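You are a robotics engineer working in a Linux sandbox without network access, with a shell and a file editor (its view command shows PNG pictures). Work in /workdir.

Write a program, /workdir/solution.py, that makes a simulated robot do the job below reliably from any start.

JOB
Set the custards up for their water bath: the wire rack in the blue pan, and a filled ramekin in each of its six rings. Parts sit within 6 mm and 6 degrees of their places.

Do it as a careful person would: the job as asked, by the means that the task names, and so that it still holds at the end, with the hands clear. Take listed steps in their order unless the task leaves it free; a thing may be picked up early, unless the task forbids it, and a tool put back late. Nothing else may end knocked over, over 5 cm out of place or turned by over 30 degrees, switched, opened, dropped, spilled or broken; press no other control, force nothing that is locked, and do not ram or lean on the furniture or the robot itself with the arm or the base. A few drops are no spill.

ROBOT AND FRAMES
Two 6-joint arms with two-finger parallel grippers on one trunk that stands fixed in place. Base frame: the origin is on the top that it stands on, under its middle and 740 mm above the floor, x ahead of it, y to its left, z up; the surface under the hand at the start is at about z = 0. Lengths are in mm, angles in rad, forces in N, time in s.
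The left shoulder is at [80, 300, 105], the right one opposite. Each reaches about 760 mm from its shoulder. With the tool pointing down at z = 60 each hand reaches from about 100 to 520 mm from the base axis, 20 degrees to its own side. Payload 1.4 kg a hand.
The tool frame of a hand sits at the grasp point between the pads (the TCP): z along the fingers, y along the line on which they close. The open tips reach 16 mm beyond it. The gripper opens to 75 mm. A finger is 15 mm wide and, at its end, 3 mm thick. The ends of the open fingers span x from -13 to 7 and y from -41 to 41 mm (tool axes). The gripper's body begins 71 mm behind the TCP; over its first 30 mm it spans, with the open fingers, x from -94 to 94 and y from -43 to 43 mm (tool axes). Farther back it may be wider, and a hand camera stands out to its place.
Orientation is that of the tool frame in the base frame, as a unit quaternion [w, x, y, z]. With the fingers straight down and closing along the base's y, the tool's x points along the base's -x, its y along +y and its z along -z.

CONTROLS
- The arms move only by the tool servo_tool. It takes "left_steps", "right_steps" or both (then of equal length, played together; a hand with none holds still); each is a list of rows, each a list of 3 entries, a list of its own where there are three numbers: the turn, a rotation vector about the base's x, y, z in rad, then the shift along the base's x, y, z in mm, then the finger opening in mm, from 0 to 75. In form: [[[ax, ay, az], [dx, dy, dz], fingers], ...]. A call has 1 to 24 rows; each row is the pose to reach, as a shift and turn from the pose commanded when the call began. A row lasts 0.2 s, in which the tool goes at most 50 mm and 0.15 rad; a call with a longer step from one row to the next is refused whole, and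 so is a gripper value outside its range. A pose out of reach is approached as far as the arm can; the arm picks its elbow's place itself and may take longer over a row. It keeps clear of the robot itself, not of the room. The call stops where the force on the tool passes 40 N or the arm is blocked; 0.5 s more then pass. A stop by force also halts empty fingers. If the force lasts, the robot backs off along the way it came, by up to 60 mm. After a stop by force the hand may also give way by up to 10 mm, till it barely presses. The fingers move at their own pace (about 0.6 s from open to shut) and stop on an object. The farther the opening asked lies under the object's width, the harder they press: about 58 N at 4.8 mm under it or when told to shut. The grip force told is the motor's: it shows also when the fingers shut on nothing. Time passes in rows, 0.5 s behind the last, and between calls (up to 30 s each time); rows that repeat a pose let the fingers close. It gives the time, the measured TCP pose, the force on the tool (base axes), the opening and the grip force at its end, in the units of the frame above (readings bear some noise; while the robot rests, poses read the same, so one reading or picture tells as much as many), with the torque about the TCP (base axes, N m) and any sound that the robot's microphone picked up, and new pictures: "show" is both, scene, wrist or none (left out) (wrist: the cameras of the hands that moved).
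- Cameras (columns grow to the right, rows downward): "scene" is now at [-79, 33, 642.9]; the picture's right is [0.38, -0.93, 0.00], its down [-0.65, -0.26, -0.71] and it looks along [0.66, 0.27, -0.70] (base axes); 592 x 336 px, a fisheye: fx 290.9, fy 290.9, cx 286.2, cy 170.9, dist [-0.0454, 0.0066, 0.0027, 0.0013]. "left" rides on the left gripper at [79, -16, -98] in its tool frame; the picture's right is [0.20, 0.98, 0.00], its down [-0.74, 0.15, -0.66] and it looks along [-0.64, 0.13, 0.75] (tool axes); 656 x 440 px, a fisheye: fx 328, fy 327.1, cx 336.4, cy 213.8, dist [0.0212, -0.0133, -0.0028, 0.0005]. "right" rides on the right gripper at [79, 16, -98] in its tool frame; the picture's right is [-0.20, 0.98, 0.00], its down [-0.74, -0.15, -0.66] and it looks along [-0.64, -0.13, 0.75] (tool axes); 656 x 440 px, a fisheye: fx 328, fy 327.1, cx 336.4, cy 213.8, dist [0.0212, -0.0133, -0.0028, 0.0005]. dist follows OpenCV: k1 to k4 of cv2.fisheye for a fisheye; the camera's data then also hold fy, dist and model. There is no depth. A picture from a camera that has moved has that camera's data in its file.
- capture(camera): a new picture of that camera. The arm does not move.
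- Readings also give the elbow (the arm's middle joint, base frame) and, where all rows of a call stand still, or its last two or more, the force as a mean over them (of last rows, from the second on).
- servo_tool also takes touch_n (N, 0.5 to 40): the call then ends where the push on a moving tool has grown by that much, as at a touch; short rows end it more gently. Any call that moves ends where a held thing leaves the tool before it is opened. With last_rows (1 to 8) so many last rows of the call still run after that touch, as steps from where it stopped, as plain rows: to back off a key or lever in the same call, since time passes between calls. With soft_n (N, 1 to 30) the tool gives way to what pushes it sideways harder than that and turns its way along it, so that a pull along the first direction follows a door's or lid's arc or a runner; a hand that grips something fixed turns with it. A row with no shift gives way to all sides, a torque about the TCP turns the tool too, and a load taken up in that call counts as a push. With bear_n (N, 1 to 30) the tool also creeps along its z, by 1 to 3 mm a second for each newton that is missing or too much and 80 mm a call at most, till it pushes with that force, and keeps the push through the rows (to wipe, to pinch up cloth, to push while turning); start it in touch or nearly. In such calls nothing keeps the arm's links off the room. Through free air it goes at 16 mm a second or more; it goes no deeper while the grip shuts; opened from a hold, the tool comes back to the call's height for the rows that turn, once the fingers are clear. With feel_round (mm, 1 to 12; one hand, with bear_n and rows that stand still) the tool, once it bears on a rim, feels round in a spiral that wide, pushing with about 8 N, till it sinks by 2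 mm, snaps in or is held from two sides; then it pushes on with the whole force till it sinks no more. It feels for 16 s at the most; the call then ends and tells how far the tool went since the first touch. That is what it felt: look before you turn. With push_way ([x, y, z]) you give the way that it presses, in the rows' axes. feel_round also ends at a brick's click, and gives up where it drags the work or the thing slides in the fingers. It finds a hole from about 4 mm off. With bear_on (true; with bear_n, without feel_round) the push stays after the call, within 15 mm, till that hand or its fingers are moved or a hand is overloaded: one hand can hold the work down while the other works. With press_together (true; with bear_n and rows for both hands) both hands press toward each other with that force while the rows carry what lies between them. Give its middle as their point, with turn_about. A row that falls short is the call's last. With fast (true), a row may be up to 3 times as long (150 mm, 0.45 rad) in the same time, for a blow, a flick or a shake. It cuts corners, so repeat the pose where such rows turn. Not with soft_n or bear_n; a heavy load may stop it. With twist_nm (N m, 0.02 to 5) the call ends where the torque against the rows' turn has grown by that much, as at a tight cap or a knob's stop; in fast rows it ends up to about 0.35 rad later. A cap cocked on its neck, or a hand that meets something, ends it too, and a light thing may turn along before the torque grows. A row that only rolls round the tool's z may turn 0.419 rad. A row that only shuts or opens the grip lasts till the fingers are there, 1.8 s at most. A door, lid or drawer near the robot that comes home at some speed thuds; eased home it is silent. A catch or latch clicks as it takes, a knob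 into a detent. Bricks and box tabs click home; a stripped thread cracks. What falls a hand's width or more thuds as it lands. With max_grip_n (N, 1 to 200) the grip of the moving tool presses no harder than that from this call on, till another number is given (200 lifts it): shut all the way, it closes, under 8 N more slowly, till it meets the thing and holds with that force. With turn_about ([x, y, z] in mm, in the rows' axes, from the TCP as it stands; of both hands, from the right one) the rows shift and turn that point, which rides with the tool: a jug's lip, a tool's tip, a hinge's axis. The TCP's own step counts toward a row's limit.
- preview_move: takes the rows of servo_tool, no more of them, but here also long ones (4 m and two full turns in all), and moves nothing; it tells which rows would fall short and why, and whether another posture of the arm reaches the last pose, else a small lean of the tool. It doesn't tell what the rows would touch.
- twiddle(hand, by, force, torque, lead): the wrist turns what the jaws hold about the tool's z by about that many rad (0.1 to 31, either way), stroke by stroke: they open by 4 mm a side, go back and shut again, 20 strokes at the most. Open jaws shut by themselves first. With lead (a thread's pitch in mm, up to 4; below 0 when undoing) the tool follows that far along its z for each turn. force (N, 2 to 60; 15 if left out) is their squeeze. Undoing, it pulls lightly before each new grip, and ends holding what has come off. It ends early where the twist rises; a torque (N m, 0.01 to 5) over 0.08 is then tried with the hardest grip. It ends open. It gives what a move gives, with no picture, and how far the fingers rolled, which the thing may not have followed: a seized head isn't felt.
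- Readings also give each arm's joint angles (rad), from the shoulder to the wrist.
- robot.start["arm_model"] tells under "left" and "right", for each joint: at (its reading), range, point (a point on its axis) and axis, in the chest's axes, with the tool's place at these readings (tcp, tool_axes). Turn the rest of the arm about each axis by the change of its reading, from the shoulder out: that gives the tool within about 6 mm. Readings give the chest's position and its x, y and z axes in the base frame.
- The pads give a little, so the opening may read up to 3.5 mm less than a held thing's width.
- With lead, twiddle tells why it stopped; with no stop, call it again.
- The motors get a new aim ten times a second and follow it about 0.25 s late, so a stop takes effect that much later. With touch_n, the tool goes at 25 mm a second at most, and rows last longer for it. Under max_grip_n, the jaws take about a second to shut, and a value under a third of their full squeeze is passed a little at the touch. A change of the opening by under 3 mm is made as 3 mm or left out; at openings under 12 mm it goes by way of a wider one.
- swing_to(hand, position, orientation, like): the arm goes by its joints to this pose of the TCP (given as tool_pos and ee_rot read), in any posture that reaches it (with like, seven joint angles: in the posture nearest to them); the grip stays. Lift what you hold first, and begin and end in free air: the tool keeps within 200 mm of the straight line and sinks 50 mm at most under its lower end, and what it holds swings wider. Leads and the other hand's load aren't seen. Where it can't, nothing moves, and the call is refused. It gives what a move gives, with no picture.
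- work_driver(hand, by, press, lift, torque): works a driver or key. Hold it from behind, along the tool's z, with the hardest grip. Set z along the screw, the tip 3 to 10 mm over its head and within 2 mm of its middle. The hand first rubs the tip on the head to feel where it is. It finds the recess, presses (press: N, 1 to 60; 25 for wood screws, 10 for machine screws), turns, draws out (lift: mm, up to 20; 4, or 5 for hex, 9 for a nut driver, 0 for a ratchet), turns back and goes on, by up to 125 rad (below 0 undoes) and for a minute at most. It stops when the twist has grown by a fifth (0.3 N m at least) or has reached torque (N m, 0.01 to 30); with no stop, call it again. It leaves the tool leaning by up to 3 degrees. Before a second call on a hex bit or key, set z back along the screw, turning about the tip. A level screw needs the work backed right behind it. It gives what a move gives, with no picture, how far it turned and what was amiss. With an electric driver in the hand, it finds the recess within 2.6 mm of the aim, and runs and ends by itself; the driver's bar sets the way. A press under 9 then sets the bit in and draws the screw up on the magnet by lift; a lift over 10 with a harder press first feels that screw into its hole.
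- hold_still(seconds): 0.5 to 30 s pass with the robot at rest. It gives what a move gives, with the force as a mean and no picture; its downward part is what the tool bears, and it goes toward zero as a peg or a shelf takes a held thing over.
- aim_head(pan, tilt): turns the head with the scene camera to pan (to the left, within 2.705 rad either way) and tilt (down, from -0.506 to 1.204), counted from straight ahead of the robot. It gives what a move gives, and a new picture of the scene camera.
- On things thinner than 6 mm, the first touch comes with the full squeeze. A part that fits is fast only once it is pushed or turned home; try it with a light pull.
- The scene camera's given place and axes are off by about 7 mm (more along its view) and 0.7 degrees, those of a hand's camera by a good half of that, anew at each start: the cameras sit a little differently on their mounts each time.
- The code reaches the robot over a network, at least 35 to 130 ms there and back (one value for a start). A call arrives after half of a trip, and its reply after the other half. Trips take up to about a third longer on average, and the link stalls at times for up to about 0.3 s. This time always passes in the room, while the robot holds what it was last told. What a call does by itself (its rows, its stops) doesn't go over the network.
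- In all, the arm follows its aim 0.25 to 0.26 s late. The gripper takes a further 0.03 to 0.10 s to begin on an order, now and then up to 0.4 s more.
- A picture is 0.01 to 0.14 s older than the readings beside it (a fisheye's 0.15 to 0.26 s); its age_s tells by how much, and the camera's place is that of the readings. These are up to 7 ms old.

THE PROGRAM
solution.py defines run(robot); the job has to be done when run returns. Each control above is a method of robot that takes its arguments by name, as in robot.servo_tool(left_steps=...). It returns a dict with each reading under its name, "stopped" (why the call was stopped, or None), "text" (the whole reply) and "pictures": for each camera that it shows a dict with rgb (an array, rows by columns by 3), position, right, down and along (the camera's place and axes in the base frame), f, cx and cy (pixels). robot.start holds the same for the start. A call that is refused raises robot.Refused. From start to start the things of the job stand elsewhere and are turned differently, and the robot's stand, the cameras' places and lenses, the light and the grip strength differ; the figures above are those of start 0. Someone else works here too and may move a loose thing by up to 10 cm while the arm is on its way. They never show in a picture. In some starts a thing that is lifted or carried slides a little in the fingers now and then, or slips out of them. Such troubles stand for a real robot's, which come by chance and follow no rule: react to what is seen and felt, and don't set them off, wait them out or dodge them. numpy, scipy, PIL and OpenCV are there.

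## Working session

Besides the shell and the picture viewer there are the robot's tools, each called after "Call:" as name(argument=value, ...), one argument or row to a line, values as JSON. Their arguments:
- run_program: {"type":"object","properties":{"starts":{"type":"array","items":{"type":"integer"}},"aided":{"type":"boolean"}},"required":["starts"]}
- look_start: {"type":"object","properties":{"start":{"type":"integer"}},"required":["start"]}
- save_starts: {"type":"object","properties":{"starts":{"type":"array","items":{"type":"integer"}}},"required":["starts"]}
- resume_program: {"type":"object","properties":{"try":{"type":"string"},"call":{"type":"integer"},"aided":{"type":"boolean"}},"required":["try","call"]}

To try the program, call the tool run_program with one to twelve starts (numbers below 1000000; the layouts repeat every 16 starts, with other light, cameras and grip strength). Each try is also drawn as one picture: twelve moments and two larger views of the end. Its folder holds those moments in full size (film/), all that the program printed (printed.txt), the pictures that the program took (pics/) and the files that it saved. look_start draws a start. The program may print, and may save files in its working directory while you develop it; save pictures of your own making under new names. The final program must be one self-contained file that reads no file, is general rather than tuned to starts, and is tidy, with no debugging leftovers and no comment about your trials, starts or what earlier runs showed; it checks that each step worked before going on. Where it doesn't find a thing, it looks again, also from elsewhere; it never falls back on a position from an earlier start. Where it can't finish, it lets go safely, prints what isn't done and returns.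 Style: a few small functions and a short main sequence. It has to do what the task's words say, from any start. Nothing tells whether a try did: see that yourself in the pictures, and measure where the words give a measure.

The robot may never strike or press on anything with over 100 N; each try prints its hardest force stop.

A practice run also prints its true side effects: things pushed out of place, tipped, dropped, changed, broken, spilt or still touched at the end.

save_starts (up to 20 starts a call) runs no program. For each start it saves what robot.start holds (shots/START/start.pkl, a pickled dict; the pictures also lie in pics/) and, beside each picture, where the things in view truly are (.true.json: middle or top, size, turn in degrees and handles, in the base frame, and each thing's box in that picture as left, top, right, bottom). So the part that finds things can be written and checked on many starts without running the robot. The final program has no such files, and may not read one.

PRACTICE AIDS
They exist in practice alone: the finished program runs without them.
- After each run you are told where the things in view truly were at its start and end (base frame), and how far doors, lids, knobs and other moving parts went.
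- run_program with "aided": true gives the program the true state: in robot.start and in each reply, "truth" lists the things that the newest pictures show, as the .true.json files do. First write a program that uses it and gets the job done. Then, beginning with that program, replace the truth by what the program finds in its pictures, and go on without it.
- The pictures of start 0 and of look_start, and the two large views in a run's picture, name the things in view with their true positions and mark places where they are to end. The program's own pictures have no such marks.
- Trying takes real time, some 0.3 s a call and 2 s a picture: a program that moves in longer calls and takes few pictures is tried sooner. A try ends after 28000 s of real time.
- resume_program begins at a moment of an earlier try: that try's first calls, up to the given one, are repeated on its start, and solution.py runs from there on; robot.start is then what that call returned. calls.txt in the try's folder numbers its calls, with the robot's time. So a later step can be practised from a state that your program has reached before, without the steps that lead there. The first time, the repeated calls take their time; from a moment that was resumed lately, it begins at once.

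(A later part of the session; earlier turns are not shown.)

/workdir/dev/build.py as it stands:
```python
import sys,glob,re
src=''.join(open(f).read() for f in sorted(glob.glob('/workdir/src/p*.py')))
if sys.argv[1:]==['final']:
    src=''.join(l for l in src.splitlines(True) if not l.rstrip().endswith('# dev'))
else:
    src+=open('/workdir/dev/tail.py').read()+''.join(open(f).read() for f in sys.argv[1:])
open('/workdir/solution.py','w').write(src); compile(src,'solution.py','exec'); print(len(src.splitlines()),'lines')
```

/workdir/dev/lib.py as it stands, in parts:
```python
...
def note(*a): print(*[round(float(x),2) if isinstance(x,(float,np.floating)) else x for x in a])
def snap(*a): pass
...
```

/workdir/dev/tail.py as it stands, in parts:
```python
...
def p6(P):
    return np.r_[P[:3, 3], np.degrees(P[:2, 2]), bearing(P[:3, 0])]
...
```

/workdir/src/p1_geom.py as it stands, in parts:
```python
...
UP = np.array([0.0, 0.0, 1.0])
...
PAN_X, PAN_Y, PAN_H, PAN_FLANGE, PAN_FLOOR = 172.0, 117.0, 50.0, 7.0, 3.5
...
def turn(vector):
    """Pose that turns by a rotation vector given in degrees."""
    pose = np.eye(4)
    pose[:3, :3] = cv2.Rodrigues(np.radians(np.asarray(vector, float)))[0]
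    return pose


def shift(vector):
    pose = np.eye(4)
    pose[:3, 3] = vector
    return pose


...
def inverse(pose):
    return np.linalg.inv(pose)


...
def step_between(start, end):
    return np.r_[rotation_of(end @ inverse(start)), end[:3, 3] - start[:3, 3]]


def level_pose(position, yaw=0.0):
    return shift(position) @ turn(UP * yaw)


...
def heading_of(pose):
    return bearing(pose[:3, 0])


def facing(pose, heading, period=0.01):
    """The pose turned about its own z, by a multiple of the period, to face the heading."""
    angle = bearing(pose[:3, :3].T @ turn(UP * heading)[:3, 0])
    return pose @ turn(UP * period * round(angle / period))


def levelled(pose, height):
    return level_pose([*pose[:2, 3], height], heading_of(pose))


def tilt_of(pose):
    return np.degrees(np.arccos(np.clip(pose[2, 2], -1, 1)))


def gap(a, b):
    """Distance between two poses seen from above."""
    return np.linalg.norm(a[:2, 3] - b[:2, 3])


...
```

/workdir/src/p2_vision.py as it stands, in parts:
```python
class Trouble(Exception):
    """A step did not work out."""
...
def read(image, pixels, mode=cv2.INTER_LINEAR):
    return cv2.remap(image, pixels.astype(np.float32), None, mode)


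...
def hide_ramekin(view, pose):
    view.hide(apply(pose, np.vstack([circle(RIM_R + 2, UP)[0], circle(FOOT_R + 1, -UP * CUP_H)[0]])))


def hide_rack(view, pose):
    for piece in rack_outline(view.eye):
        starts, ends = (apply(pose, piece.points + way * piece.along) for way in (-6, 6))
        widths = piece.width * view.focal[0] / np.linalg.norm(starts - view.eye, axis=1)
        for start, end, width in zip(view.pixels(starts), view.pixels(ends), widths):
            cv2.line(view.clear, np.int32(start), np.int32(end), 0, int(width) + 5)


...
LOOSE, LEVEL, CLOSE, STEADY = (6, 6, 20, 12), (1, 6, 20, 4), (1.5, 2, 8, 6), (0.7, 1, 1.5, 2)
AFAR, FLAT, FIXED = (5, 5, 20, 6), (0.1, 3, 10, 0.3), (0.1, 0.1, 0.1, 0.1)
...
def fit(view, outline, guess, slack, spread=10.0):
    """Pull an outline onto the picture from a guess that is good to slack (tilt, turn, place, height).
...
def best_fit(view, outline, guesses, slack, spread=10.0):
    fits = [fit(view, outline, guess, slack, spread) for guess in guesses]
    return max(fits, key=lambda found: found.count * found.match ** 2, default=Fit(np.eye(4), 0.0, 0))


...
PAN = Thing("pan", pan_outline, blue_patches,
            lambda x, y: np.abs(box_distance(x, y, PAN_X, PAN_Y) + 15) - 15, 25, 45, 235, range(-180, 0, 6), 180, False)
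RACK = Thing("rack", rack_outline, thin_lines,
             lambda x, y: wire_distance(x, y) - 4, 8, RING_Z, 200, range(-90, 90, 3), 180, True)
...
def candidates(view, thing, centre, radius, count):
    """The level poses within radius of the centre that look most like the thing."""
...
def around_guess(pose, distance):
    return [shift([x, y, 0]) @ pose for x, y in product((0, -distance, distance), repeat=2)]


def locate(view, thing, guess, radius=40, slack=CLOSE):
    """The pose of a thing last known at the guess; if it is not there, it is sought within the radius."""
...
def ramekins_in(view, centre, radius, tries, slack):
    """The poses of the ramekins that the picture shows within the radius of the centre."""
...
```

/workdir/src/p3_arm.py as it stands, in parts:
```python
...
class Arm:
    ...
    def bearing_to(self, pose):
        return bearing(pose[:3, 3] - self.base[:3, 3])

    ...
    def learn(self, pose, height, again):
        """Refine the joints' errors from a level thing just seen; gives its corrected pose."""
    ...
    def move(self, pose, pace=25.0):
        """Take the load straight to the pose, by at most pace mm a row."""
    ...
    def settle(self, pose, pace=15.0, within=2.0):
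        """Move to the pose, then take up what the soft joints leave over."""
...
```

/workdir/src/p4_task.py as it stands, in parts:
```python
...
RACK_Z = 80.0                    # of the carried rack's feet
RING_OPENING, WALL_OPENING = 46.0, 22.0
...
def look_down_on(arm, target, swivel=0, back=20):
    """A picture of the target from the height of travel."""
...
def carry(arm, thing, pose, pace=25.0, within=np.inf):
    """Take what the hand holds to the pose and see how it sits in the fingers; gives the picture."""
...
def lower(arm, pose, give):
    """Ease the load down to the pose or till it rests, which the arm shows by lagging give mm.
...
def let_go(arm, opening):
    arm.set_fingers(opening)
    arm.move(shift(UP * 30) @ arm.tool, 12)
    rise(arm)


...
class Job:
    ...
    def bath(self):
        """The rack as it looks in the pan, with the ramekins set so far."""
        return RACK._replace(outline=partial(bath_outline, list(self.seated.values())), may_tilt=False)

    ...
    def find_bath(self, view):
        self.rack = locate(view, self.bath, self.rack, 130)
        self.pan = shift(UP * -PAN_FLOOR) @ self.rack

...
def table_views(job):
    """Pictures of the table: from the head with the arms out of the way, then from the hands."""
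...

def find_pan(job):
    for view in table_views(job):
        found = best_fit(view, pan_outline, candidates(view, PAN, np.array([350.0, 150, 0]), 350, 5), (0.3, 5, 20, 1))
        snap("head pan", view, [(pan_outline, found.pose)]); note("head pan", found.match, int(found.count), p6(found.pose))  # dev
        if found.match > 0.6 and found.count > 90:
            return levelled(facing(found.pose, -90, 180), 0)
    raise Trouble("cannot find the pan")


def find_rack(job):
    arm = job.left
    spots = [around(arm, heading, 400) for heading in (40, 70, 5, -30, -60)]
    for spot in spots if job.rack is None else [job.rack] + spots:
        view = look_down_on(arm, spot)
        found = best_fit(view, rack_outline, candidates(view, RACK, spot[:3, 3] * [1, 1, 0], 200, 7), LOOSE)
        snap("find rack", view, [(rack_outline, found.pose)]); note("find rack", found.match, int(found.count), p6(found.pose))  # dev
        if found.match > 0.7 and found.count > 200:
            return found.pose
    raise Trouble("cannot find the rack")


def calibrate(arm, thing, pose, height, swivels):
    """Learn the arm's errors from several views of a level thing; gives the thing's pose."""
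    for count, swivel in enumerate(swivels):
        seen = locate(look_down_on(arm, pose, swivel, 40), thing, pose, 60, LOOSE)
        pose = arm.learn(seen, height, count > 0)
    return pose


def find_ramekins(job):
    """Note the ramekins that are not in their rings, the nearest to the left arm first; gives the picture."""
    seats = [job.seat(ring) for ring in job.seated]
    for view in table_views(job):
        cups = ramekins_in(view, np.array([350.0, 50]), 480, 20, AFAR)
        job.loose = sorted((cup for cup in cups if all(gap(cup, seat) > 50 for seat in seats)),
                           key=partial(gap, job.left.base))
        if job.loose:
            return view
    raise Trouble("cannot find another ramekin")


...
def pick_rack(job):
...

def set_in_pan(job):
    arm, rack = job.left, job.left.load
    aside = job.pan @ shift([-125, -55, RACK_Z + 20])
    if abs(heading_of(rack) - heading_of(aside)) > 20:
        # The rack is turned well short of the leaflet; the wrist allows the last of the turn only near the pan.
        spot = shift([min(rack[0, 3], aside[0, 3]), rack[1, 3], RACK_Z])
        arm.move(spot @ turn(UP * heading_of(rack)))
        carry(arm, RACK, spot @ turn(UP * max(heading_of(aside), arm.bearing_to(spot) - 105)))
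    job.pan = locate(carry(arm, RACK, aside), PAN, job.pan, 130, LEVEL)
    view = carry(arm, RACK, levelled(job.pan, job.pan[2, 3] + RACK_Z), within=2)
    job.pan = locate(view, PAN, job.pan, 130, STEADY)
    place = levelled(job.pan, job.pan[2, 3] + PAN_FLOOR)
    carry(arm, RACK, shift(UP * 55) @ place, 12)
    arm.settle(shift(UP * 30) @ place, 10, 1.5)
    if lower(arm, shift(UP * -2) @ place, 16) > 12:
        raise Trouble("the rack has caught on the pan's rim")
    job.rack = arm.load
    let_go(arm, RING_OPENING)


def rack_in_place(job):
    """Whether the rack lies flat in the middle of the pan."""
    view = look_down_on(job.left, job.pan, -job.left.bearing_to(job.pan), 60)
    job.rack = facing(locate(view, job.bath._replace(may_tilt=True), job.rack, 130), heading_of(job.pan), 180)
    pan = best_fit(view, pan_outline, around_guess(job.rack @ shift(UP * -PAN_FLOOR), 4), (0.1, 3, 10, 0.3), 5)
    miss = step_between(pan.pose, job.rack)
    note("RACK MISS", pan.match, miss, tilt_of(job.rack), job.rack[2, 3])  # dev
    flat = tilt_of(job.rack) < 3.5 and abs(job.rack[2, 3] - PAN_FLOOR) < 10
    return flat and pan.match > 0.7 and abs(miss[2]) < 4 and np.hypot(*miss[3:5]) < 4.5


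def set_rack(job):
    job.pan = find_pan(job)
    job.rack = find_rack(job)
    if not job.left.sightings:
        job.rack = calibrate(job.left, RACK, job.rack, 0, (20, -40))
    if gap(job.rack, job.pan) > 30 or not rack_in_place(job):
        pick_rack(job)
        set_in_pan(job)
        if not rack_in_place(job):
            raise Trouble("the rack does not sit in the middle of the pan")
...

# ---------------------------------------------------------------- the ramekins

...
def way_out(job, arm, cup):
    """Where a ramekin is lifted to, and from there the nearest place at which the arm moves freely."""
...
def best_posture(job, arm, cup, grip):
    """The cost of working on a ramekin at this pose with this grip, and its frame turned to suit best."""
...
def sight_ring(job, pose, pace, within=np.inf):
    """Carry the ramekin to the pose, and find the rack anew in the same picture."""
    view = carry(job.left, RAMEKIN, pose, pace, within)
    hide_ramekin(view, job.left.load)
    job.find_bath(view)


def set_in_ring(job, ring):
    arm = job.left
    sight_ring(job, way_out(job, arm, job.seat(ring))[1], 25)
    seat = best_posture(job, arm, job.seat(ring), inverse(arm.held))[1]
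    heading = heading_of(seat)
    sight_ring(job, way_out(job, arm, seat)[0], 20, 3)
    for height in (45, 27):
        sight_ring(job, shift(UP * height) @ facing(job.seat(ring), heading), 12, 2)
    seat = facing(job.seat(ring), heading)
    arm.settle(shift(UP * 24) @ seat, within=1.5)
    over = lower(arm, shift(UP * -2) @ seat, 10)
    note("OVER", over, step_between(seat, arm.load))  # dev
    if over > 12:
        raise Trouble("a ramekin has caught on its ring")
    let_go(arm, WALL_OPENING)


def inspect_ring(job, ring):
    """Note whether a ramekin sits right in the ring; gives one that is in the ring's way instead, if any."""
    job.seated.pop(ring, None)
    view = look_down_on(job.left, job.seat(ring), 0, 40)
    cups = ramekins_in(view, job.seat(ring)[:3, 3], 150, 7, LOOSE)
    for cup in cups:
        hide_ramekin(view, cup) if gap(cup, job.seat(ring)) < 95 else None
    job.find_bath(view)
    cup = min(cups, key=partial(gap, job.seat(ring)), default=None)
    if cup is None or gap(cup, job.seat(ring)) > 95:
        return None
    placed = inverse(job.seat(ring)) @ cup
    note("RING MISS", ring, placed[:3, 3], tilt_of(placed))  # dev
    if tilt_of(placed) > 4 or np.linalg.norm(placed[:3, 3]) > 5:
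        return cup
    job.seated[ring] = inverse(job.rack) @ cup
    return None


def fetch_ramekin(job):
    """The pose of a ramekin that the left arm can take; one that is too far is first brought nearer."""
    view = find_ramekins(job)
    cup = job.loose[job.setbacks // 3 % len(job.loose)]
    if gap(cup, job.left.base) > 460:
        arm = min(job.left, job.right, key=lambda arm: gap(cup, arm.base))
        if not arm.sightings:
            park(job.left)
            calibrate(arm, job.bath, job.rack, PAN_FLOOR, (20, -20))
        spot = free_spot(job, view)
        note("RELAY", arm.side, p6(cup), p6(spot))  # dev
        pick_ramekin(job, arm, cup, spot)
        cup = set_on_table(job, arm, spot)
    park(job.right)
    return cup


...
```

```bash
cd /workdir && export OMP_NUM_THREADS=1 && python3 - <<'E'
f='src/p4_task.py'; s=open(f).read()
def swap(start,end,new):
    global s
    a=s.index(start); b=s.index(end,a); s=s[:a]+new+s[b:]
swap('def find_pan(job)','def find_rack','''def look_into_pan(job):
    return look_down_on(job.left, job.pan, heading_of(job.pan) + 90 - job.left.bearing_to(job.pan), 45)


def find_pan(job):
    for view in table_views(job):
        found = best_fit(view, pan_outline, candidates(view, PAN, np.array([350.0, 150, 0]), 350, 5), (0.3, 5, 20, 1))
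        snap("head pan", view, [(pan_outline, found.pose)]); note("head pan", found.match, int(found.count), p6(found.pose))  # dev
        if found.match > 0.7 and found.count > 80:
            return levelled(facing(found.pose, -90, 180), 0)
    raise Trouble("cannot find the pan")


''')
swap('def calibrate(','def find_ramekins','''def calibrate(arm, thing, pose, height):
    """Learn the arm's errors from several views of a level thing; gives the thing's pose."""
    for count, (swivel, aside) in enumerate(((25, 50), (0, -60), (-35, 10))):
        target = level_pose(pose[:3, 3], arm.bearing_to(pose)) @ shift([0, aside, 0])
        seen = locate(look_down_on(arm, target, swivel, 40), thing, pose, 60, LOOSE)
        pose = arm.learn(seen, height, count > 0)
    return pose


''')
swap('def set_in_pan','# ---------------------------------------------------------------- the ramekins','''def set_in_pan(job):
    arm, rack = job.left, job.left.load
    if abs(heading_of(rack) - heading_of(job.pan)) > 20:
        # The rack is turned well short of the leaflet; the wrist allows the last of the turn only near the pan.
        aside = job.pan @ shift([-125, -55, RACK_Z])
        spot = shift([min(rack[0, 3], aside[0, 3]), rack[1, 3], RACK_Z])
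        arm.move(spot @ turn(UP * heading_of(rack)))
        carry(arm, RACK, spot @ turn(UP * max(heading_of(aside), arm.bearing_to(spot) - 105)))
        carry(arm, RACK, aside)
    carry(arm, RACK, levelled(job.pan, RACK_Z))
    view = carry(arm, RACK, levelled(job.pan, 62), 12, 2)
    hide_rack(view, arm.load)
    pan = fit(view, pan_outline, job.pan, (0.7, 2, 4, 2), 6)
    snap("pan", view, [(pan_outline, pan.pose)]); note("HOVER pan", pan.match, int(pan.count), p6(pan.pose), step_between(job.pan, pan.pose))  # dev
    if pan.match < 0.7 or gap(pan.pose, job.pan) > 10:
        raise Trouble("the pan is not where it was seen")
    place = levelled(pan.pose, pan.pose[2, 3] + PAN_FLOOR)
    carry(arm, RACK, shift(UP * 40) @ place, 12)
    arm.settle(shift(UP * 28) @ place, 10, 1.5)
    if lower(arm, shift(UP * -2) @ place, 16) > 12:
        raise Trouble("the rack has caught on the pan's rim")
    job.rack = arm.load
    let_go(arm, RING_OPENING)


def rack_in_place(job):
    """Whether the rack lies flat in the middle of the pan."""
    view = look_into_pan(job)
    job.rack = facing(locate(view, job.bath._replace(may_tilt=True), job.rack, 130), heading_of(job.pan), 180)
    pan = best_fit(view, pan_outline, around_guess(job.rack @ shift(UP * -PAN_FLOOR), 4), FLAT, 5)
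    miss = step_between(pan.pose, job.rack)
    note("RACK MISS", pan.match, miss, tilt_of(job.rack), job.rack[2, 3])  # dev
    flat = tilt_of(job.rack) < 3.5 and abs(job.rack[2, 3] - PAN_FLOOR) < 10
    return flat and pan.match > 0.7 and abs(miss[2]) < 4 and np.hypot(*miss[3:5]) < 4.2


def set_rack(job):
    job.pan = find_pan(job)
    job.rack = find_rack(job)
    if not job.left.sightings:
        job.rack = calibrate(job.left, RACK, job.rack, 0)
    if gap(job.rack, job.pan) > 30 or not rack_in_place(job):
        view = look_into_pan(job)
        job.pan = locate(view, PAN, locate(view, PAN, job.pan, 130, LEVEL), 130, LEVEL)
        pick_rack(job)
        set_in_pan(job)
        if not rack_in_place(job):
            raise Trouble("the rack does not sit in the middle of the pan")
    job.rack = calibrate(job.left, job.bath, job.rack, PAN_FLOOR)


''')
s=s.replace('calibrate(arm, job.bath, job.rack, PAN_FLOOR, (20, -20))','calibrate(arm, job.bath, job.rack, PAN_FLOOR)')
swap('def set_in_ring','def fetch_ramekin','''def set_in_ring(job, ring):
    arm = job.left
    sight_ring(job, way_out(job, arm, job.seat(ring))[1], 25)
    seat = best_posture(job, arm, job.seat(ring), inverse(arm.held))[1]
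    sight_ring(job, way_out(job, arm, seat)[0], 20, 3)
    for _ in range(3):
        for height in (45, 27):
            sight_ring(job, shift(UP * height) @ facing(job.seat(ring), heading_of(seat)), 12, 2)
        seat = facing(job.seat(ring), heading_of(seat))
        arm.settle(shift(UP * 24) @ seat, within=1.5)
        over = lower(arm, shift(UP * -2) @ seat, 10)
        note("OVER", over, step_between(seat, arm.load))  # dev
        if over < 12:
            return let_go(arm, WALL_OPENING)
    raise Trouble("a ramekin has caught on its ring")


def inspect_ring(job, ring):
    """Note whether a ramekin sits right in the ring; gives one that is in the ring's way instead, if any."""
    job.seated.pop(ring, None)
    view = look_down_on(job.left, job.seat(ring), (0, -25, 25)[job.setbacks % 3], 10)
    cups = ramekins_in(view, job.seat(ring)[:3, 3], 150, 7, LOOSE)
    cup = min(cups, key=partial(gap, job.seat(ring)), default=None)
    if cup is None or gap(cup, job.seat(ring)) > 85:
        job.find_bath(view)
        bare = fit(view, partial(empty_ring_outline, ring, job.seated.values()), job.rack, FIXED, 1)
        note("BARE", ring, bare.match, int(bare.count))  # dev
        if bare.match < 0.55 or bare.count < 12:
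            raise Trouble(f"cannot tell whether ring {ring + 1} is empty")
        return None
    hide_ramekin(view, cup)
    job.find_bath(view)
    placed = inverse(job.seat(ring)) @ cup
    note("RING MISS", ring, placed[:3, 3], tilt_of(placed))  # dev
    if tilt_of(placed) > 4 or np.linalg.norm(placed[:3, 3]) > 5:
        return cup
    job.seated[ring] = inverse(job.rack) @ cup
    return None


''')
open(f,'w').write(s)
E
python3 dev/build.py
```

```text
1210 lines
```

Call:
run_program(
  starts=[4,6,1],
  aided=true,
)

```text
start 4: the program crashed; ended at 644 s after 400 calls; force stops 0; side effects: none; picture: runs/017_start4/film.png
truly, at the start (base frame, mm): enamel pan middle [389.0, 224.0, 25.0], turned -90.0 degrees; wire rack middle [344.0, 558.0, 47.0], turned 5.0 degrees; filled ramekin middle [181.0, -256.0, 24.0], turned 100.0 degrees; filled ramekin middle [385.0, -153.0, 34.0], turned -1.0 degrees; filled ramekin middle [539.0, -187.0, 30.0], turned 67.0 degrees; filled ramekin middle [126.0, 8.0, 24.0], turned 7.0 degrees; filled ramekin middle [337.0, -42.0, 34.0], turned 4.0 degrees; filled ramekin middle [494.0, -64.0, 34.0], turned 174.0 degrees; ramekin board middle [339.0, -102.0, 5.0], turned -88.0 degrees; bath leaflet middle [627.0, 212.0, 133.0], turned -91.0 degrees
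truly, at the end (base frame, mm): enamel pan middle [389.0, 224.0, 25.0], turned -90.0 degrees; wire rack middle [388.0, 222.0, 51.0], turned -90.0 degrees; filled ramekin middle [443.0, 113.0, 37.0], turned 140.0 degrees; filled ramekin middle [335.0, 329.0, 37.0], turned 129.0 degrees; filled ramekin middle [539.0, -187.0, 30.0], turned 67.0 degrees; filled ramekin middle [443.0, 329.0, 37.0], turned 90.0 degrees; filled ramekin middle [443.0, 222.0, 37.0], turned 61.0 degrees; filled ramekin middle [334.0, 221.0, 37.0], turned -54.0 degrees; ramekin board middle [339.0, -102.0, 5.0], turned -88.0 degrees; bath leaflet middle [627.0, 212.0, 133.0], turned -91.0 degrees
Setback: the ramekin does not sit right in ring 3
Setback: the ramekin does not sit right in ring 4
Setback: the ramekin does not sit right in ring 4
Setback: row 9 steps farther than a row can; nothing moved
too many setbacks

start 6: the program crashed; ended at 445 s after 288 calls; force stops 0; side effects: none; picture: runs/017_start6/film.png
truly, at the start (base frame, mm): enamel pan middle [391.0, 218.0, 25.0], turned -90.0 degrees; wire rack middle [346.0, 577.0, 47.0], turned -5.0 degrees; filled ramekin middle [249.0, -154.0, 34.0], turned -90.0 degrees; filled ramekin middle [368.0, -154.0, 34.0], turned -67.0 degrees; filled ramekin middle [496.0, -234.0, 29.0], turned 12.0 degrees; filled ramekin middle [173.0, 19.0, 29.0], turned -34.0 degrees; filled ramekin middle [368.0, -36.0, 34.0], turned 2.0 degrees; filled ramekin middle [487.0, -36.0, 34.0], turned 25.0 degrees; bath leaflet middle [623.0, 230.0, 133.0], turned -90.0 degrees; ramekin board middle [368.0, -95.0, 5.0], turned -90.0 degrees
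truly, at the end (base frame, mm): enamel pan middle [391.0, 218.0, 25.0], turned -90.0 degrees; wire rack middle [388.0, 214.0, 51.0], turned -89.0 degrees; filled ramekin middle [249.0, -154.0, 34.0], turned -90.0 degrees; filled ramekin middle [368.0, -154.0, 34.0], turned -67.0 degrees; filled ramekin middle [496.0, -234.0, 29.0], turned 12.0 degrees; filled ramekin middle [441.0, 323.0, 37.0], turned 41.0 degrees; filled ramekin middle [445.0, 214.0, 37.0], turned 101.0 degrees; filled ramekin middle [487.0, -36.0, 34.0], turned 25.0 degrees; bath leaflet middle [623.0, 230.0, 133.0], turned -90.0 degrees; ramekin board middle [368.0, -95.0, 5.0], turned -90.0 degrees
Setback: the ramekin does not sit right in ring 2
Setback: the ramekin does not sit right in ring 2
Setback: the ramekin does not sit right in ring 2
Setback: the ramekin does not sit right in ring 2
too many setbacks

start 1: the program ran to its end; ended at 825 s after 511 calls; force stops 0; side effects: none; picture: runs/017_start1/film.png
truly, at the start (base frame, mm): enamel pan middle [376.0, 221.0, 25.0], turned -89.0 degrees; wire rack middle [354.0, 580.0, 47.0], turned -5.0 degrees; filled ramekin middle [211.0, -231.0, 24.0], turned -176.0 degrees; filled ramekin middle [345.0, -165.0, 34.0], turned -75.0 degrees; filled ramekin middle [537.0, -241.0, 29.0], turned 157.0 degrees; filled ramekin middle [178.0, 101.0, 24.0], turned 7.0 degrees; filled ramekin middle [361.0, -47.0, 34.0], turned -6.0 degrees; filled ramekin middle [479.0, -64.0, 34.0], turned 17.0 degrees; ramekin board middle [353.0, -106.0, 5.0], turned -98.0 degrees; bath leaflet middle [623.0, 230.0, 133.0], turned -90.0 degrees
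truly, at the end (base frame, mm): enamel pan middle [376.0, 221.0, 25.0], turned -89.0 degrees; wire rack middle [373.0, 220.0, 51.0], turned -90.0 degrees; filled ramekin middle [430.0, 111.0, 37.0], turned -49.0 degrees; filled ramekin middle [319.0, 327.0, 37.0], turned 51.0 degrees; filled ramekin middle [320.0, 110.0, 37.0], turned -86.0 degrees; filled ramekin middle [426.0, 329.0, 37.0], turned 74.0 degrees; filled ramekin middle [427.0, 219.0, 37.0], turned 89.0 degrees; filled ramekin middle [320.0, 218.0, 37.0], turned 131.0 degrees; ramekin board middle [353.0, -106.0, 5.0], turned -98.0 degrees
Setback: row 8 steps farther than a row can; nothing moved
Setback: the ramekin does not sit right in ring 3
The rack and all six ramekins are set.
```

```bash
cd /workdir && for r in 017_start4 017_start6 017_start1; do echo == $r; grep -E "^(OVER|RING|SETB|FILL|RELAY|RACK|HOVER|pan|head|learn|BARE)" runs/$r/log.txt | cut -c1-130 | head -64; done
```

```text
== 017_start4
head pan 0.9 181 [404.6 225.8  -0.7   0.2   0.1 -91. ]
learn left [-0.   0.4  0.3  1.5 -0.2 -0.   7.4  0.4  2.7] [345.  561.4  -0.1  -0.   -0.    6. ]
learn left [ 0.  -0.4  0.3  2.2  0.1 -0.9 10.6 -1.1 -1.6] [345.7 555.8  -0.3  -0.    0.3   4.6]
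learn left [ 0.  -1.   0.3  2.9  0.  -1.  13.4 -1.  -5.1] [344.7 555.8  -0.    0.1  -0.1   4.7]
pan 1.0 117 [386.8 223.2  -0.7   0.5   0.3 -91. ] d [ -0.3   0.5   0.  -17.8  -2.5  -0.7]
pan 1.0 117 [386.8 223.3  -0.7   0.6   0.3 -91. ] d [-0.1  0.  -0.  -0.   0.1  0. ]
HOVER pan 0.96 64 [390.8 223.3   0.5   0.4   0.  -90.5] [ 0.3 -0.2  0.5  4.1 -0.   1.2]
RACK MISS 0.98 [-0.  -0.   0.4  0.8 -2.   3.3] 0.24 2.51
learn left [ 0.  -0.7  0.3  2.6  0.1 -1.  12.1 -1.2 -3.6] [388.3 222.1   2.8   0.1   0.3 -90.2]
learn left [ 0.  -0.9  0.2  2.8  0.3 -0.9 12.8 -1.6 -4.4] [388.2 221.5   2.7   0.3   0.3 -90.5]
learn left [ 0.  -1.1  0.2  3.   0.3 -0.9 13.6 -1.7 -5.6] [388.6 223.1   3.4   0.2   0.2 -90.3]
BARE 0 0.79 38
FILL 0 [140.7  16.8  47.6   4.7   0.1  -0. ]
OVER 1.43 [ 0.2 -0.3 -0.1  0.5 -0.4 -0.6]
RING MISS 0 [ 0.8 -0.9  4.1] 2.69
BARE 1 0.83 35
FILL 1 [349.7 -34.6  51.6  -0.4  -1.   -0. ]
OVER 3.33 [-0.  -0.2 -0.  -0.5  0.7  1.3]
RING MISS 1 [-0.6 -1.2  4.2] 2.58
BARE 2 0.83 38
learn right [ -0.   -0.3  -0.5  -2.    1.3  -1.8 -10.    5.1  -3.9] [393.3 225.9   3.9   0.1   0.1 -89.9]
learn right [-0.  -0.4 -0.5 -2.   1.6 -1.5 -9.9  5.8 -5.1] [397.7 221.4   3.8   0.1   0.  -91. ]
learn right [-0.  -0.5 -0.6 -1.8  1.4 -1.7 -9.8  5.5 -7.3] [393.4 221.8   5.    0.2   0.3 -90.8]
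RELAY right [ 190.6 -241.5   49.6    3.3   -3.4    0.1] [155.  55.  49.   0.   0.   0.]
FILL 2 [154.5  54.8  47.8   0.2  -0.3  74.9]
OVER 2.98 [-0.1 -0.  -0.1 -0.5 -0.3  1. ]
RING MISS 2 [-2.4 -2.9  3.5] 1.91
SETBACK 344.0 the ramekin does not sit right in ring 3
RING MISS 2 [-0.8 -0.1  2.3] 1.19
BARE 3 0.85 35
RELAY right [ 397.9 -143.6   51.3    2.7   -1.3    0. ] [155.  55.  49.   0.   0.   0.]
FILL 3 [154.2  54.8  47.7  -0.1  -0.3  75.1]
OVER 2.93 [ 0.2 -0.6 -0.2  0.8  0.4  0.9]
RING MISS 3 [-0.4 -3.   5.1] 2.37
SETBACK 452.8 the ramekin does not sit right in ring 4
RING MISS 3 [-3.1 -4.7  6.1] 4.65
FILL 3 [330.4 332.3  65.8  -2.    4.    0.1]
OVER 2.69 [-0.1 -0.3  0.1  0.5  0.2  0.7]
RING MISS 3 [-2.2 -6.6  4.9] 6.67
SETBACK 507.2 the ramekin does not sit right in ring 4
RING MISS 3 [ 1.6 -1.6  3.9] 0.5
BARE 4 0.93 36
RELAY right [506.  -54.9  53.6   3.7   0.7   0.1] [155.  55.  49.   0.   0.   0.]
FILL 4 [154.8  55.3  47.8   0.1  -0.4  74.8]
OVER 2.06 [-0.2 -0.5 -0.   0.1 -0.2  0.1]
RING MISS 4 [ 1.3 -0.8  3.2] 2.09
BARE 5 0.9 36
RELAY right [ 546.7 -177.    52.4    8.3   -4.8    1.2] [155.  55.  49.   0.   0.   0.]
SETBACK 633.4 row 9 steps farther than a row can; nothing moved
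== 017_start6
head pan 0.97 195 [397.  214.4  -0.3   0.3  -0.1 -90.1]
learn left [-0.   0.2  0.2  0.8  0.8 -0.1  4.  -2.4 -0.1] [348.5 579.9   0.2  -0.    0.    0.1]
learn left [ 0.  -0.3  0.1  1.   0.9 -4.3  4.9 -6.  -2.3] [346.5 572.   -0.8   0.1   0.2  -4.6]
learn left [ 0.  -0.5  0.1  1.2  1.  -4.6  5.8 -6.3 -4.6] [346.4 572.3   1.    0.1   0.2  -4.6]
pan 1.0 126 [386.5 214.1  -3.8   1.    0.9 -90. ] d [ -0.9   1.1   0.1 -10.4  -0.2  -3.8]
pan 1.0 126 [386.5 214.9  -3.7   1.2   1.4 -90. ] d [-0.4  0.1 -0.  -0.1  0.8  0.1]
HOVER pan 0.95 65 [390.6 215.   -2.9   1.    0.8 -89. ] [ 0.6 -0.1  1.   4.1  0.1  0.8]
RACK MISS 0.99 [-0.  -0.   0.8 -1.4 -2.9  3.2] 1.22 -0.82
learn left [-0.   0.  -0.1  0.8  1.1 -4.3  2.9 -6.6 -1.3] [388.9 212.5   1.    0.4   0.8 -88.4]
learn left [ 0.  -0.  -0.2  0.9  1.4 -4.8  3.  -7.6 -1.5] [387.4 210.5   0.6   0.9   0.8 -89.2]
learn left [ 0.  -0.1 -0.3  1.   1.5 -4.7  3.1 -7.9 -2.2] [388.  213.2   2.1   0.8   0.6 -88.8]
BARE 0 0.8 39
FILL 0 [175.3  21.9  50.3  -1.9   2.6   0. ]
OVER 1.14 [ 0.  -0.3 -0.1 -0.2 -0.1 -0.9]
RING MISS 0 [-0.1 -1.2  4.3] 2.95
BARE 1 0.82 36
learn right [-0.   0.4  0.3  1.4 -0.9  0.6  6.7 -3.1  0.9] [389.2 217.1   3.7  -0.    0.  -90.9]
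learn right [ 0.   0.3  0.5  1.8 -1.5 -0.6  9.  -3.8  0.4] [391.6 214.8   4.2  -0.1  -0.  -90. ]
learn right [ 0.  -0.2  0.2  2.7 -2.  -1.5 11.8 -4.7 -5. ] [387.5 212.3   5.7   0.2   0.  -88.9]
RELAY right [377.9 -35.1  51.6   1.2   0.3  -0. ] [140.  10.  49.   0.   0.   0.]
FILL 1 [138.7  10.6  47.    0.3  -0.2  75.7]
OVER 2.66 [ 0.1 -0.2  0.  -0.1 -0.3  0.7]
RING MISS 1 [-0.5 -2.7  5.6] 2.4
SETBACK 274.1 the ramekin does not sit right in ring 2
RING MISS 1 [-1.6 -2.7  6.2] 1.3
FILL 1 [439.6 215.2  65.9   1.7   1.4   0. ]
OVER 4.62 [-0.1 -0.2  0.   0.4 -0.1  2.6]
RING MISS 1 [-2.3 -1.4  5.5] 1.64
SETBACK 331.1 the ramekin does not sit right in ring 2
RING MISS 1 [-1.1 -5.6  7.8] 5.51
FILL 1 [437.5 215.7  67.1  -2.8   4.8   0.4]
OVER 3.4 [ 0.  -0.3 -0.1 -0.6  0.2  1.4]
RING MISS 1 [ 0.9 -6.2  5.6] 5.58
SETBACK 389.6 the ramekin does not sit right in ring 2
RING MISS 1 [-0.5 -2.2  5.2] 1.94
FILL 1 [439.6 213.3  64.7   2.4  -0.1   0.1]
OVER 3.24 [-0.1 -0.6 -0.1  0.9 -0.6  1.2]
RING MISS 1 [ 2.  -9.2  9.3] 9.39
SETBACK 444.7 the ramekin does not sit right in ring 2
== 017_start1
head pan 1.0 202 [389.  214.9  -0.7   0.2   0.1 -89.4]
learn left [-0.   0.   0.   0.1 -1.6  0.1  0.3  4.7 -0.4] [357.6 581.5   0.1   0.   -0.   -3. ]
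learn left [ 0.  -0.5  0.   0.5 -1.4 -1.2  2.5  3.3 -3. ] [357.4 576.6  -0.4   0.    0.2  -4.8]
learn left [ 0.  -0.6  0.   0.6 -1.3 -1.2  2.8  2.7 -3.8] [356.9 577.1   0.4  -0.2   0.3  -4.6]
pan 1.0 127 [373.8 221.3  -1.2   0.5   0.1 -89.5] d [ -0.1   0.5  -0.1 -15.1   6.4  -1.2]
pan 1.0 129 [373.8 221.4  -1.2   0.5   0.2 -89.5] d [-0.1  0.  -0.  -0.   0.1  0. ]
HOVER pan 0.81 56 [374.5 221.4  -1.7   0.5   0.7 -89.5] [-0.5 -0.   0.   0.6 -0.  -0.6]
RACK MISS 0.98 [-0.   0.  -0.3 -1.7 -1.   3.1] 0.29 2.17
learn left [ 0.  -0.2 -0.2  0.3 -1.2 -1.1  0.6  2.7 -1.6] [372.6 220.6   2.3   0.4   0.  -89.4]
learn left [ 0.  -0.2 -0.2  0.4 -1.1 -1.1  1.   2.3 -2.2] [372.2 219.5   2.7   0.3   0.4 -89.7]
learn left [ 0.  -0.3 -0.3  0.4 -1.  -1.1  0.8  2.1 -2.3] [372.8 220.1   2.8   0.5   0.5 -89.5]
BARE 0 0.84 41
FILL 0 [190.1  98.2  50.5   2.3   0.9  -0. ]
OVER 1.28 [ 0.4 -0.1 -0.2 -0.3  0.1 -0.7]
RING MISS 0 [-0.5 -1.3  2.4] 1.54
BARE 1 0.81 38
learn right [ 0.   0.6  0.3  1.8  4.1 -1.   8.4 12.6  0.4] [381.3 227.5   3.8   0.1  -0.  -92.3]
learn right [ 0.   0.8  0.1  3.   1.7 -7.1 12.5 10.5 -0.2] [375.5 228.4   8.9   0.   -0.1 -85.9]
learn right [-0.   0.7 -0.7  3.4  2.8 -4.9 11.2 11.9 -4.3] [376.5 225.3   3.3   0.2   0.5 -88.6]
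RELAY right [381.1 -49.9  52.4   1.2   0.7  -0. ] [155.  25.  49.   0.   0.   0.]
FILL 1 [154.4  25.2  46.9  -0.2  -0.6  73.7]
OVER 2.65 [-0.  -0.2  0.1 -0.1  1.1  0.7]
RING MISS 1 [ 0.4 -1.   3. ] 2.1
BARE 2 0.79 38
RELAY right [ 223.8 -233.5   50.7    1.    -1.3    0. ] [155.  25.  49.   0.   0.   0.]
FILL 2 [154.8  25.1  47.1   0.3  -0.2  73.8]
OVER 4.13 [-0.2 -0.4 -0.  -0.3  0.1  2.1]
RING MISS 2 [-1.1 -3.   2.3] 3.04
BARE 3 0.84 37
RELAY right [ 364.7 -169.5   51.7    1.5    0.3   -0. ] [155.  25.  49.   0.   0.   0.]
FILL 3 [154.6  24.6  46.9   0.1  -0.3  73.8]
OVER 1.08 [ 0.  -0.4 -0.  -0.3  0.1 -0.9]
RING MISS 3 [ 0.4 -0.7  2. ] 1.77
BARE 4 0.95 39
RELAY right [500.6 -66.   52.4  -0.2   0.7   0. ] [155.  25.  49.   0.   0.   0.]
FILL 4 [154.4  24.9  47.2   0.3  -0.2  73.7]
OVER 2.4 [-0.3 -0.4 -0.1  0.4 -0.6  0.4]
RING MISS 4 [ 0.3 -0.5  3. ] 1.89
BARE 5 0.96 45
RELAY right [ 558.2 -245.3   51.9    7.    -2.2    0.1] [155.  25.  49.   0.   0.   0.]
SETBACK 610.4 row 8 steps farther than a row can; nothing moved
BARE 5 0.91 39
RELAY right [ 557.4 -245.    52.6    7.1   -2.2    0.1] [155.  25.  49.   0.   0.   0.]
FILL 5 [153.6  24.6  46.8   0.   -0.3  73.7]
OVER 2.67 [-0.2 -0.1  0.2  0.8  0.3  0.7]
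RING MISS 5 [ 0.4 -0.4  1.5] 0.62
RING MISS 0 [-0.5 -2.   3.4] 2.04
RING MISS 1 [-0.3 -2.2  3.8] 1.44
RING MISS 2 [-2.1 -4.3  3.5] 3.44
FILL 2 [424.1 112.4  62.8  -3.1   1.8   0.1]
OVER 4.37 [-0.4 -0.7  0.   1.  -0.6  2.4]
RING MISS 2 [-1.4 -3.3  5.7] 1.98
SETBACK 803.7 the ramekin does not sit right in ring 3
RING MISS 2 [-0.1  1.5  2.1] 1.49
RING MISS 3 [ 1.1 -1.9  3.8] 1.55
RING MISS 4 [ 0.4 -1.8  3.1] 0.7
RING MISS 5 [-0.8 -2.7  3.7] 0.58
```

```bash
cd /workdir && for r in 017_start4 017_start6 017_start1; do echo == $r; awk '/^HOVER/{p=1} p{print} /^RACK MISS/{exit}' runs/$r/log.txt | grep -v snap | cut -c1-140; done; echo; grep -B12 "steps farther" runs/017_start4/log.txt | cut -c1-150;  grep -B8 "steps farther" runs/017_start1/log.txt | cut -c1-150; grep -B5 "^RING MISS" runs/017_start6/log.txt | grep "cups" | tr '\n' ' '
```

```text
== 017_start4
HOVER pan 0.96 64 [390.8 223.3   0.5   0.4   0.  -90.5] [ 0.3 -0.2  0.5  4.1 -0.   1.2]
    . l t 59.3 n 5 at [390.9 221.6  44.8] miss [-0.3 -0.2 -0.4  0.  -1.7  0.8] F [6.0, -1.0, -1.6] w 26.7  
   search rack 0.79 168 -> 0.8 171
rack 0.79 168 [390.9 221.6  44.8  -0.3   0.3 -90.8] d [-0. -0. -0. -0. -0.  0.]
    . l t 62.2 n 5 at [390.6 222.9  31.5] miss [ 0.   0.2 -0.3 -0.2 -0.4 -0.6] F [0.8, -0.7, -3.8] w 26.7  
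    . l t 63.6 n 4 at [389.8 223.8  22. ] miss [-0.1  0.   0.1 -1.1  0.5  0.6] F [-0.1, -0.2, -2.7] w 26.7  
    . l t 65.0 n 4 at [391.3 223.3  12.7] miss [-0.1 -0.1  0.1  0.4  0.1  0.6] F [-0.4, -0.2, -2.9] w 26.7  
    . l t 66.4 n 4 at [391.3 223.9   8. ] miss [0.3 0.1 0.  0.5 0.4 0.6] F [0.1, 0.0, -2.8] w 26.7  
    . l t 67.7 n 4 at [391.  222.6   4.1] miss [-0.1 -0.1  0.   0.1 -0.7  1.1] F [3.1, -0.2, 0.0] w 26.7  
    . l t 69.1 n 4 at [391.  223.2   3.6] miss [-0.1 -0.1  0.1  0.1 -0.   4.5] F [5.0, -1.4, 3.8] w 26.7  
    . l t 70.5 n 4 at [390.7 223.5   3.4] miss [-0.1 -0.   0.1 -0.1  0.2  4.8] F [3.4, -1.4, 6.2] w 26.7  
    . l t 71.9 n 4 at [390.9 222.8   2.8] miss [-0.1 -0.  -0.   0.1 -0.5  4.4] F [3.9, -1.7, 8.4] w 26.7  
    . l t 73.5 n 4 at [392.3 228.9  20.5] miss [ 0.2 -0.6  0.1  1.5 -0.1 -3.7] F [0.1, 0.0, 6.1] w 45.8  
    . l t 75.2 n 6 at [392.2 229.6  40.1] miss [  0.1   0.2   0.   -0.1   0.8 -10.4] F [-0.7, 0.3, -0.9] w 45.6  
    . l t 77.2 n 7 at [392.6 229.5 153.3] miss [-0.1 -0.4 -0.1  0.4 -0.1  3.4] F [-1.1, 0.7, -1.7] w 45.6  
    . l t 80.8 n 15 at [333.  224.7 150.3] miss [ 0.3  0.4 -0.5  1.2  0.4  0.2] F [2.5, -0.4, 1.2] w 45.6  
rack 0.9 403 [388.5 222.9   2.5   0.1   0.2 -90.2] d [-0.2  0.1  0.2 -2.4  0.1 -0.2]
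RACK MISS 0.98 [-0.  -0.   0.4  0.8 -2.   3.3] 0.24 2.51
== 017_start6
HOVER pan 0.95 65 [390.6 215.   -2.9   1.    0.8 -89. ] [ 0.6 -0.1  1.   4.1  0.1  0.8]
    . l t 54.2 n 5 at [391.1 215.   42.9] miss [ 0.2 -0.2 -0.1  0.4 -0.1  2.3] F [0.4, -0.4, -3.8] w 26.6  
rack 0.84 172 [390.9 215.   43.   -0.1  -0.  -89.2] d [-0.2  0.2 -0.1 -0.1 -0.1  0.2]
    . l t 56.1 n 5 at [389.9 215.2  29.3] miss [ 0.  -0.  -0.1 -0.7  0.2  0.7] F [0.2, 0.2, -3.7] w 26.6  
    . l t 57.5 n 4 at [390.7 215.   18. ] miss [ 0.  -0.  -0.   0.1 -0.1 -1.2] F [0.5, 0.5, -2.6] w 26.6  
    . l t 59.0 n 4 at [390.8 214.9   9.5] miss [-0.2 -0.1  0.1  0.2 -0.1  1.2] F [0.6, -0.3, -3.3] w 26.6  
    . l t 60.4 n 4 at [389.7 215.2   4.4] miss [-0.2 -0.   0.1 -0.8  0.2  0.4] F [0.5, -0.4, -1.9] w 26.6  
    . l t 61.8 n 4 at [389.7 214.1   2.5] miss [-0.3 -0.  -0.1 -0.9 -0.8  3.1] F [-0.4, 0.7, -0.7] w 26.6  
    . l t 63.3 n 4 at [390.1 214.6   0.3] miss [-0.3  0.1  0.1 -0.4 -0.3  2.7] F [0.3, -0.2, 1.4] w 26.2  
    . l t 64.7 n 4 at [390.3 214.3   0.3] miss [-0.2 -0.  -0.  -0.2 -0.7  5. ] F [0.4, -0.3, 4.3] w 26.2  
    . l t 66.2 n 4 at [390.3 215.   -0.2] miss [-0.2 -0.   0.1 -0.2  0.   4.5] F [1.7, -1.0, 9.0] w 26.2  
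    . l t 67.6 n 4 at [390.7 214.2  -0.2] miss [-0.2 -0.1 -0.   0.1 -0.8  5. ] F [-2.4, -0.3, 9.8] w 26.2  
    . l t 69.2 n 4 at [393.3 221.   18. ] miss [ 0.5 -0.8 -0.1  3.   0.6 -4.8] F [-2.6, 0.1, 7.5] w 46.4  
    . l t 71.0 n 6 at [395.9 221.5  33.5] miss [  0.6   0.5   0.    2.5   0.5 -14.6] F [-0.9, 0.7, -0.8] w 46.4  
    . l t 73.0 n 7 at [396.  222.2 152.8] miss [-0.1 -0.5  0.1  0.2  0.7  2.9] F [-2.4, 0.7, -1.6] w 46.4  
    . l t 76.7 n 15 at [332.5 214.6 150.2] miss [ 0.   0.8 -0.1  1.  -0.4  0.1] F [2.2, -0.4, 1.5] w 46.4  
rack 0.86 389 [387.3 213.   -0.8   0.7   1.  -88.7] d [-0.7  0.9  0.3 -3.4 -1.2 -0.6]
RACK MISS 0.99 [-0.  -0.   0.8 -1.4 -2.9  3.2] 1.22 -0.82
== 017_start1
HOVER pan 0.81 56 [374.5 221.4  -1.7   0.5   0.7 -89.5] [-0.5 -0.   0.   0.6 -0.  -0.6]
    . l t 56.4 n 5 at [373.8 221.4  43.9] miss [ 0.  -0.2 -0.  -0.7  0.   2.2] F [-1.0, 0.5, -3.1] w 26.3  
rack 0.84 183 [373.7 221.5  43.8  -0.   -0.2 -89.5] d [ 0.2  0.1  0.  -0.1  0.1 -0.1]
    . l t 58.2 n 5 at [374.3 221.3  30.3] miss [ 0.   0.1  0.1 -0.2 -0.1  0.5] F [0.4, -0.1, -2.2] w 26.3  
    . l t 59.6 n 4 at [374.4 221.3  20.6] miss [-0.  -0.   0.1 -0.1 -0.1  0.3] F [0.6, 0.8, -2.8] w 26.3  
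    . l t 61.0 n 4 at [375.1 221.1  10.2] miss [-0.  -0.1  0.   0.6 -0.3 -0.4] F [-0.5, -0.5, -2.8] w 26.3  
    . l t 62.4 n 4 at [372.8 220.6   5.3] miss [-0.1  0.1 -0.3 -1.5 -0.8  0.3] F [-5.8, 1.8, -3.3] w 26.3  
    . l t 63.8 n 4 at [372.9 220.6   2.1] miss [-0.3  0.3 -0.2 -1.4 -0.7  1.7] F [0.3, -0.4, -1.1] w 26.3  
    . l t 65.2 n 4 at [373.1 221.2   0.9] miss [-0.3  0.3 -0.  -1.2 -0.1  3.8] F [1.5, -0.1, 3.7] w 26.3  
    . l t 66.5 n 4 at [373.1 221.2   0.9] miss [-0.3  0.3 -0.  -1.2 -0.1  4.9] F [-0.7, -0.9, 4.0] w 26.3  
    . l t 67.9 n 4 at [373.7 220.8   0.9] miss [-0.3 -0.1 -0.1 -0.7 -0.5  4.9] F [2.2, 0.1, 9.1] w 26.3  
    . l t 69.3 n 4 at [373.9 220.8   0.6] miss [-0.2 -0.1 -0.1 -0.6 -0.5  4.7] F [0.7, 0.3, 11.1] w 26.3  
    . l t 70.9 n 4 at [377.6 227.4  19.3] miss [ 0.2 -1.   0.3  4.1  0.4 -4.5] F [-0.3, 0.7, 7.5] w 46.2  
    . l t 72.7 n 6 at [382.2 227.1  34.8] miss [  0.1  -0.4   0.    4.5  -0.3 -14.5] F [0.5, -0.2, -1.3] w 46.2  
    . l t 74.7 n 7 at [383.6 226.4 153.8] miss [-0.  -0.7 -0.1  1.4 -0.7  3.8] F [-3.1, 1.2, -2.1] w 46.2  
    . l t 78.5 n 16 at [320.6 223.3 150. ] miss [-0.1  0.7 -0.3  1.7  2.4 -0.1] F [2.4, -0.2, 1.4] w 46.2  
rack 0.89 412 [372.4 219.4   2.2   0.2   0.2 -89.9] d [-0.   0.3 -0.4 -1.5 -1.4  1.6]
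RACK MISS 0.98 [-0.   0.  -0.3 -1.7 -1.   3.1] 0.29 2.17

   cup? 0.86 112 [463.7 229.7  53.3   4.9  -0.4  -0. ]
   cup? 0.97 128 [352.9 228.6  52.1  -0.7  -1.3  -0. ]
   cup? 0.92 120 [460.9 120.1  53.7   4.   -1.5  -0.1]
   cup? 0.9 118 [466.6 338.7  52.2   1.7   0.1   0. ]
  snap 157 cups
RELAY right [ 546.7 -177.    52.4    8.3   -4.8    1.2] [155.  55.  49.   0.   0.   0.]
    . r t 641.8 n 12 at [ 483.3 -192.8  152.7] miss [ 0.   0.2 -0.2 -5.2 -1.1  2.8] F [-4.4, -1.8, -2.0] w 22.3  
   cup? 1.0 129 [ 543.3 -188.9   49.7    9.2    1.3   -0.1]
  snap 158 cups
   pinch -1 17 20.75 -30.6
    . r t 643.7 n 4 at [ 484.9 -192.4  152.4] miss [ 0.  -0.1  0.   1.6  0.4 -0.3] F [-3.4, -0.9, -2.8] w 28.3  
    . r t 643.7 n 12 at [ 484.9 -192.4  152.4] miss [ -1.7  -7.4  31.6 -45.6  34.   57.2] F [-3.4, -0.9, -2.8] w 28.3  
SETBACK 633.4 row 9 steps farther than a row can; nothing moved
  snap 143 cups
RELAY right [ 558.2 -245.3   51.9    7.    -2.2    0.1] [155.  25.  49.   0.   0.   0.]
    . r t 618.0 n 11 at [ 507.  -250.9  152.9] miss [-0.1 -0.3 -0.4 -1.5 -0.2  2.9] F [-4.8, -0.9, -3.0] w 21.5  
   cup? 1.0 130 [ 539.9 -241.    47.     9.1   -0.1    0. ]
  snap 144 cups
   pinch -1 12 13.88 -15.19
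    . r t 619.9 n 4 at [ 506.7 -250.9  148.1] miss [-0.   0.5 -0.1 -0.3  0.1 -4.9] F [3.6, 0.3, 1.7] w 27.4  
    . r t 619.9 n 8 at [ 506.7 -250.9  148.1] miss [ -4.8  -9.6  13.7 -23.9  32.9  60.2] F [3.6, 0.3, 1.7] w 27.4  
SETBACK 610.4 row 8 steps farther than a row can; nothing moved
  snap 36 cups   snap 64 cups   snap 66 cups   snap 81 cups   snap 83 cups   snap 98 cups   snap 100 cups   snap 115 cups 
```

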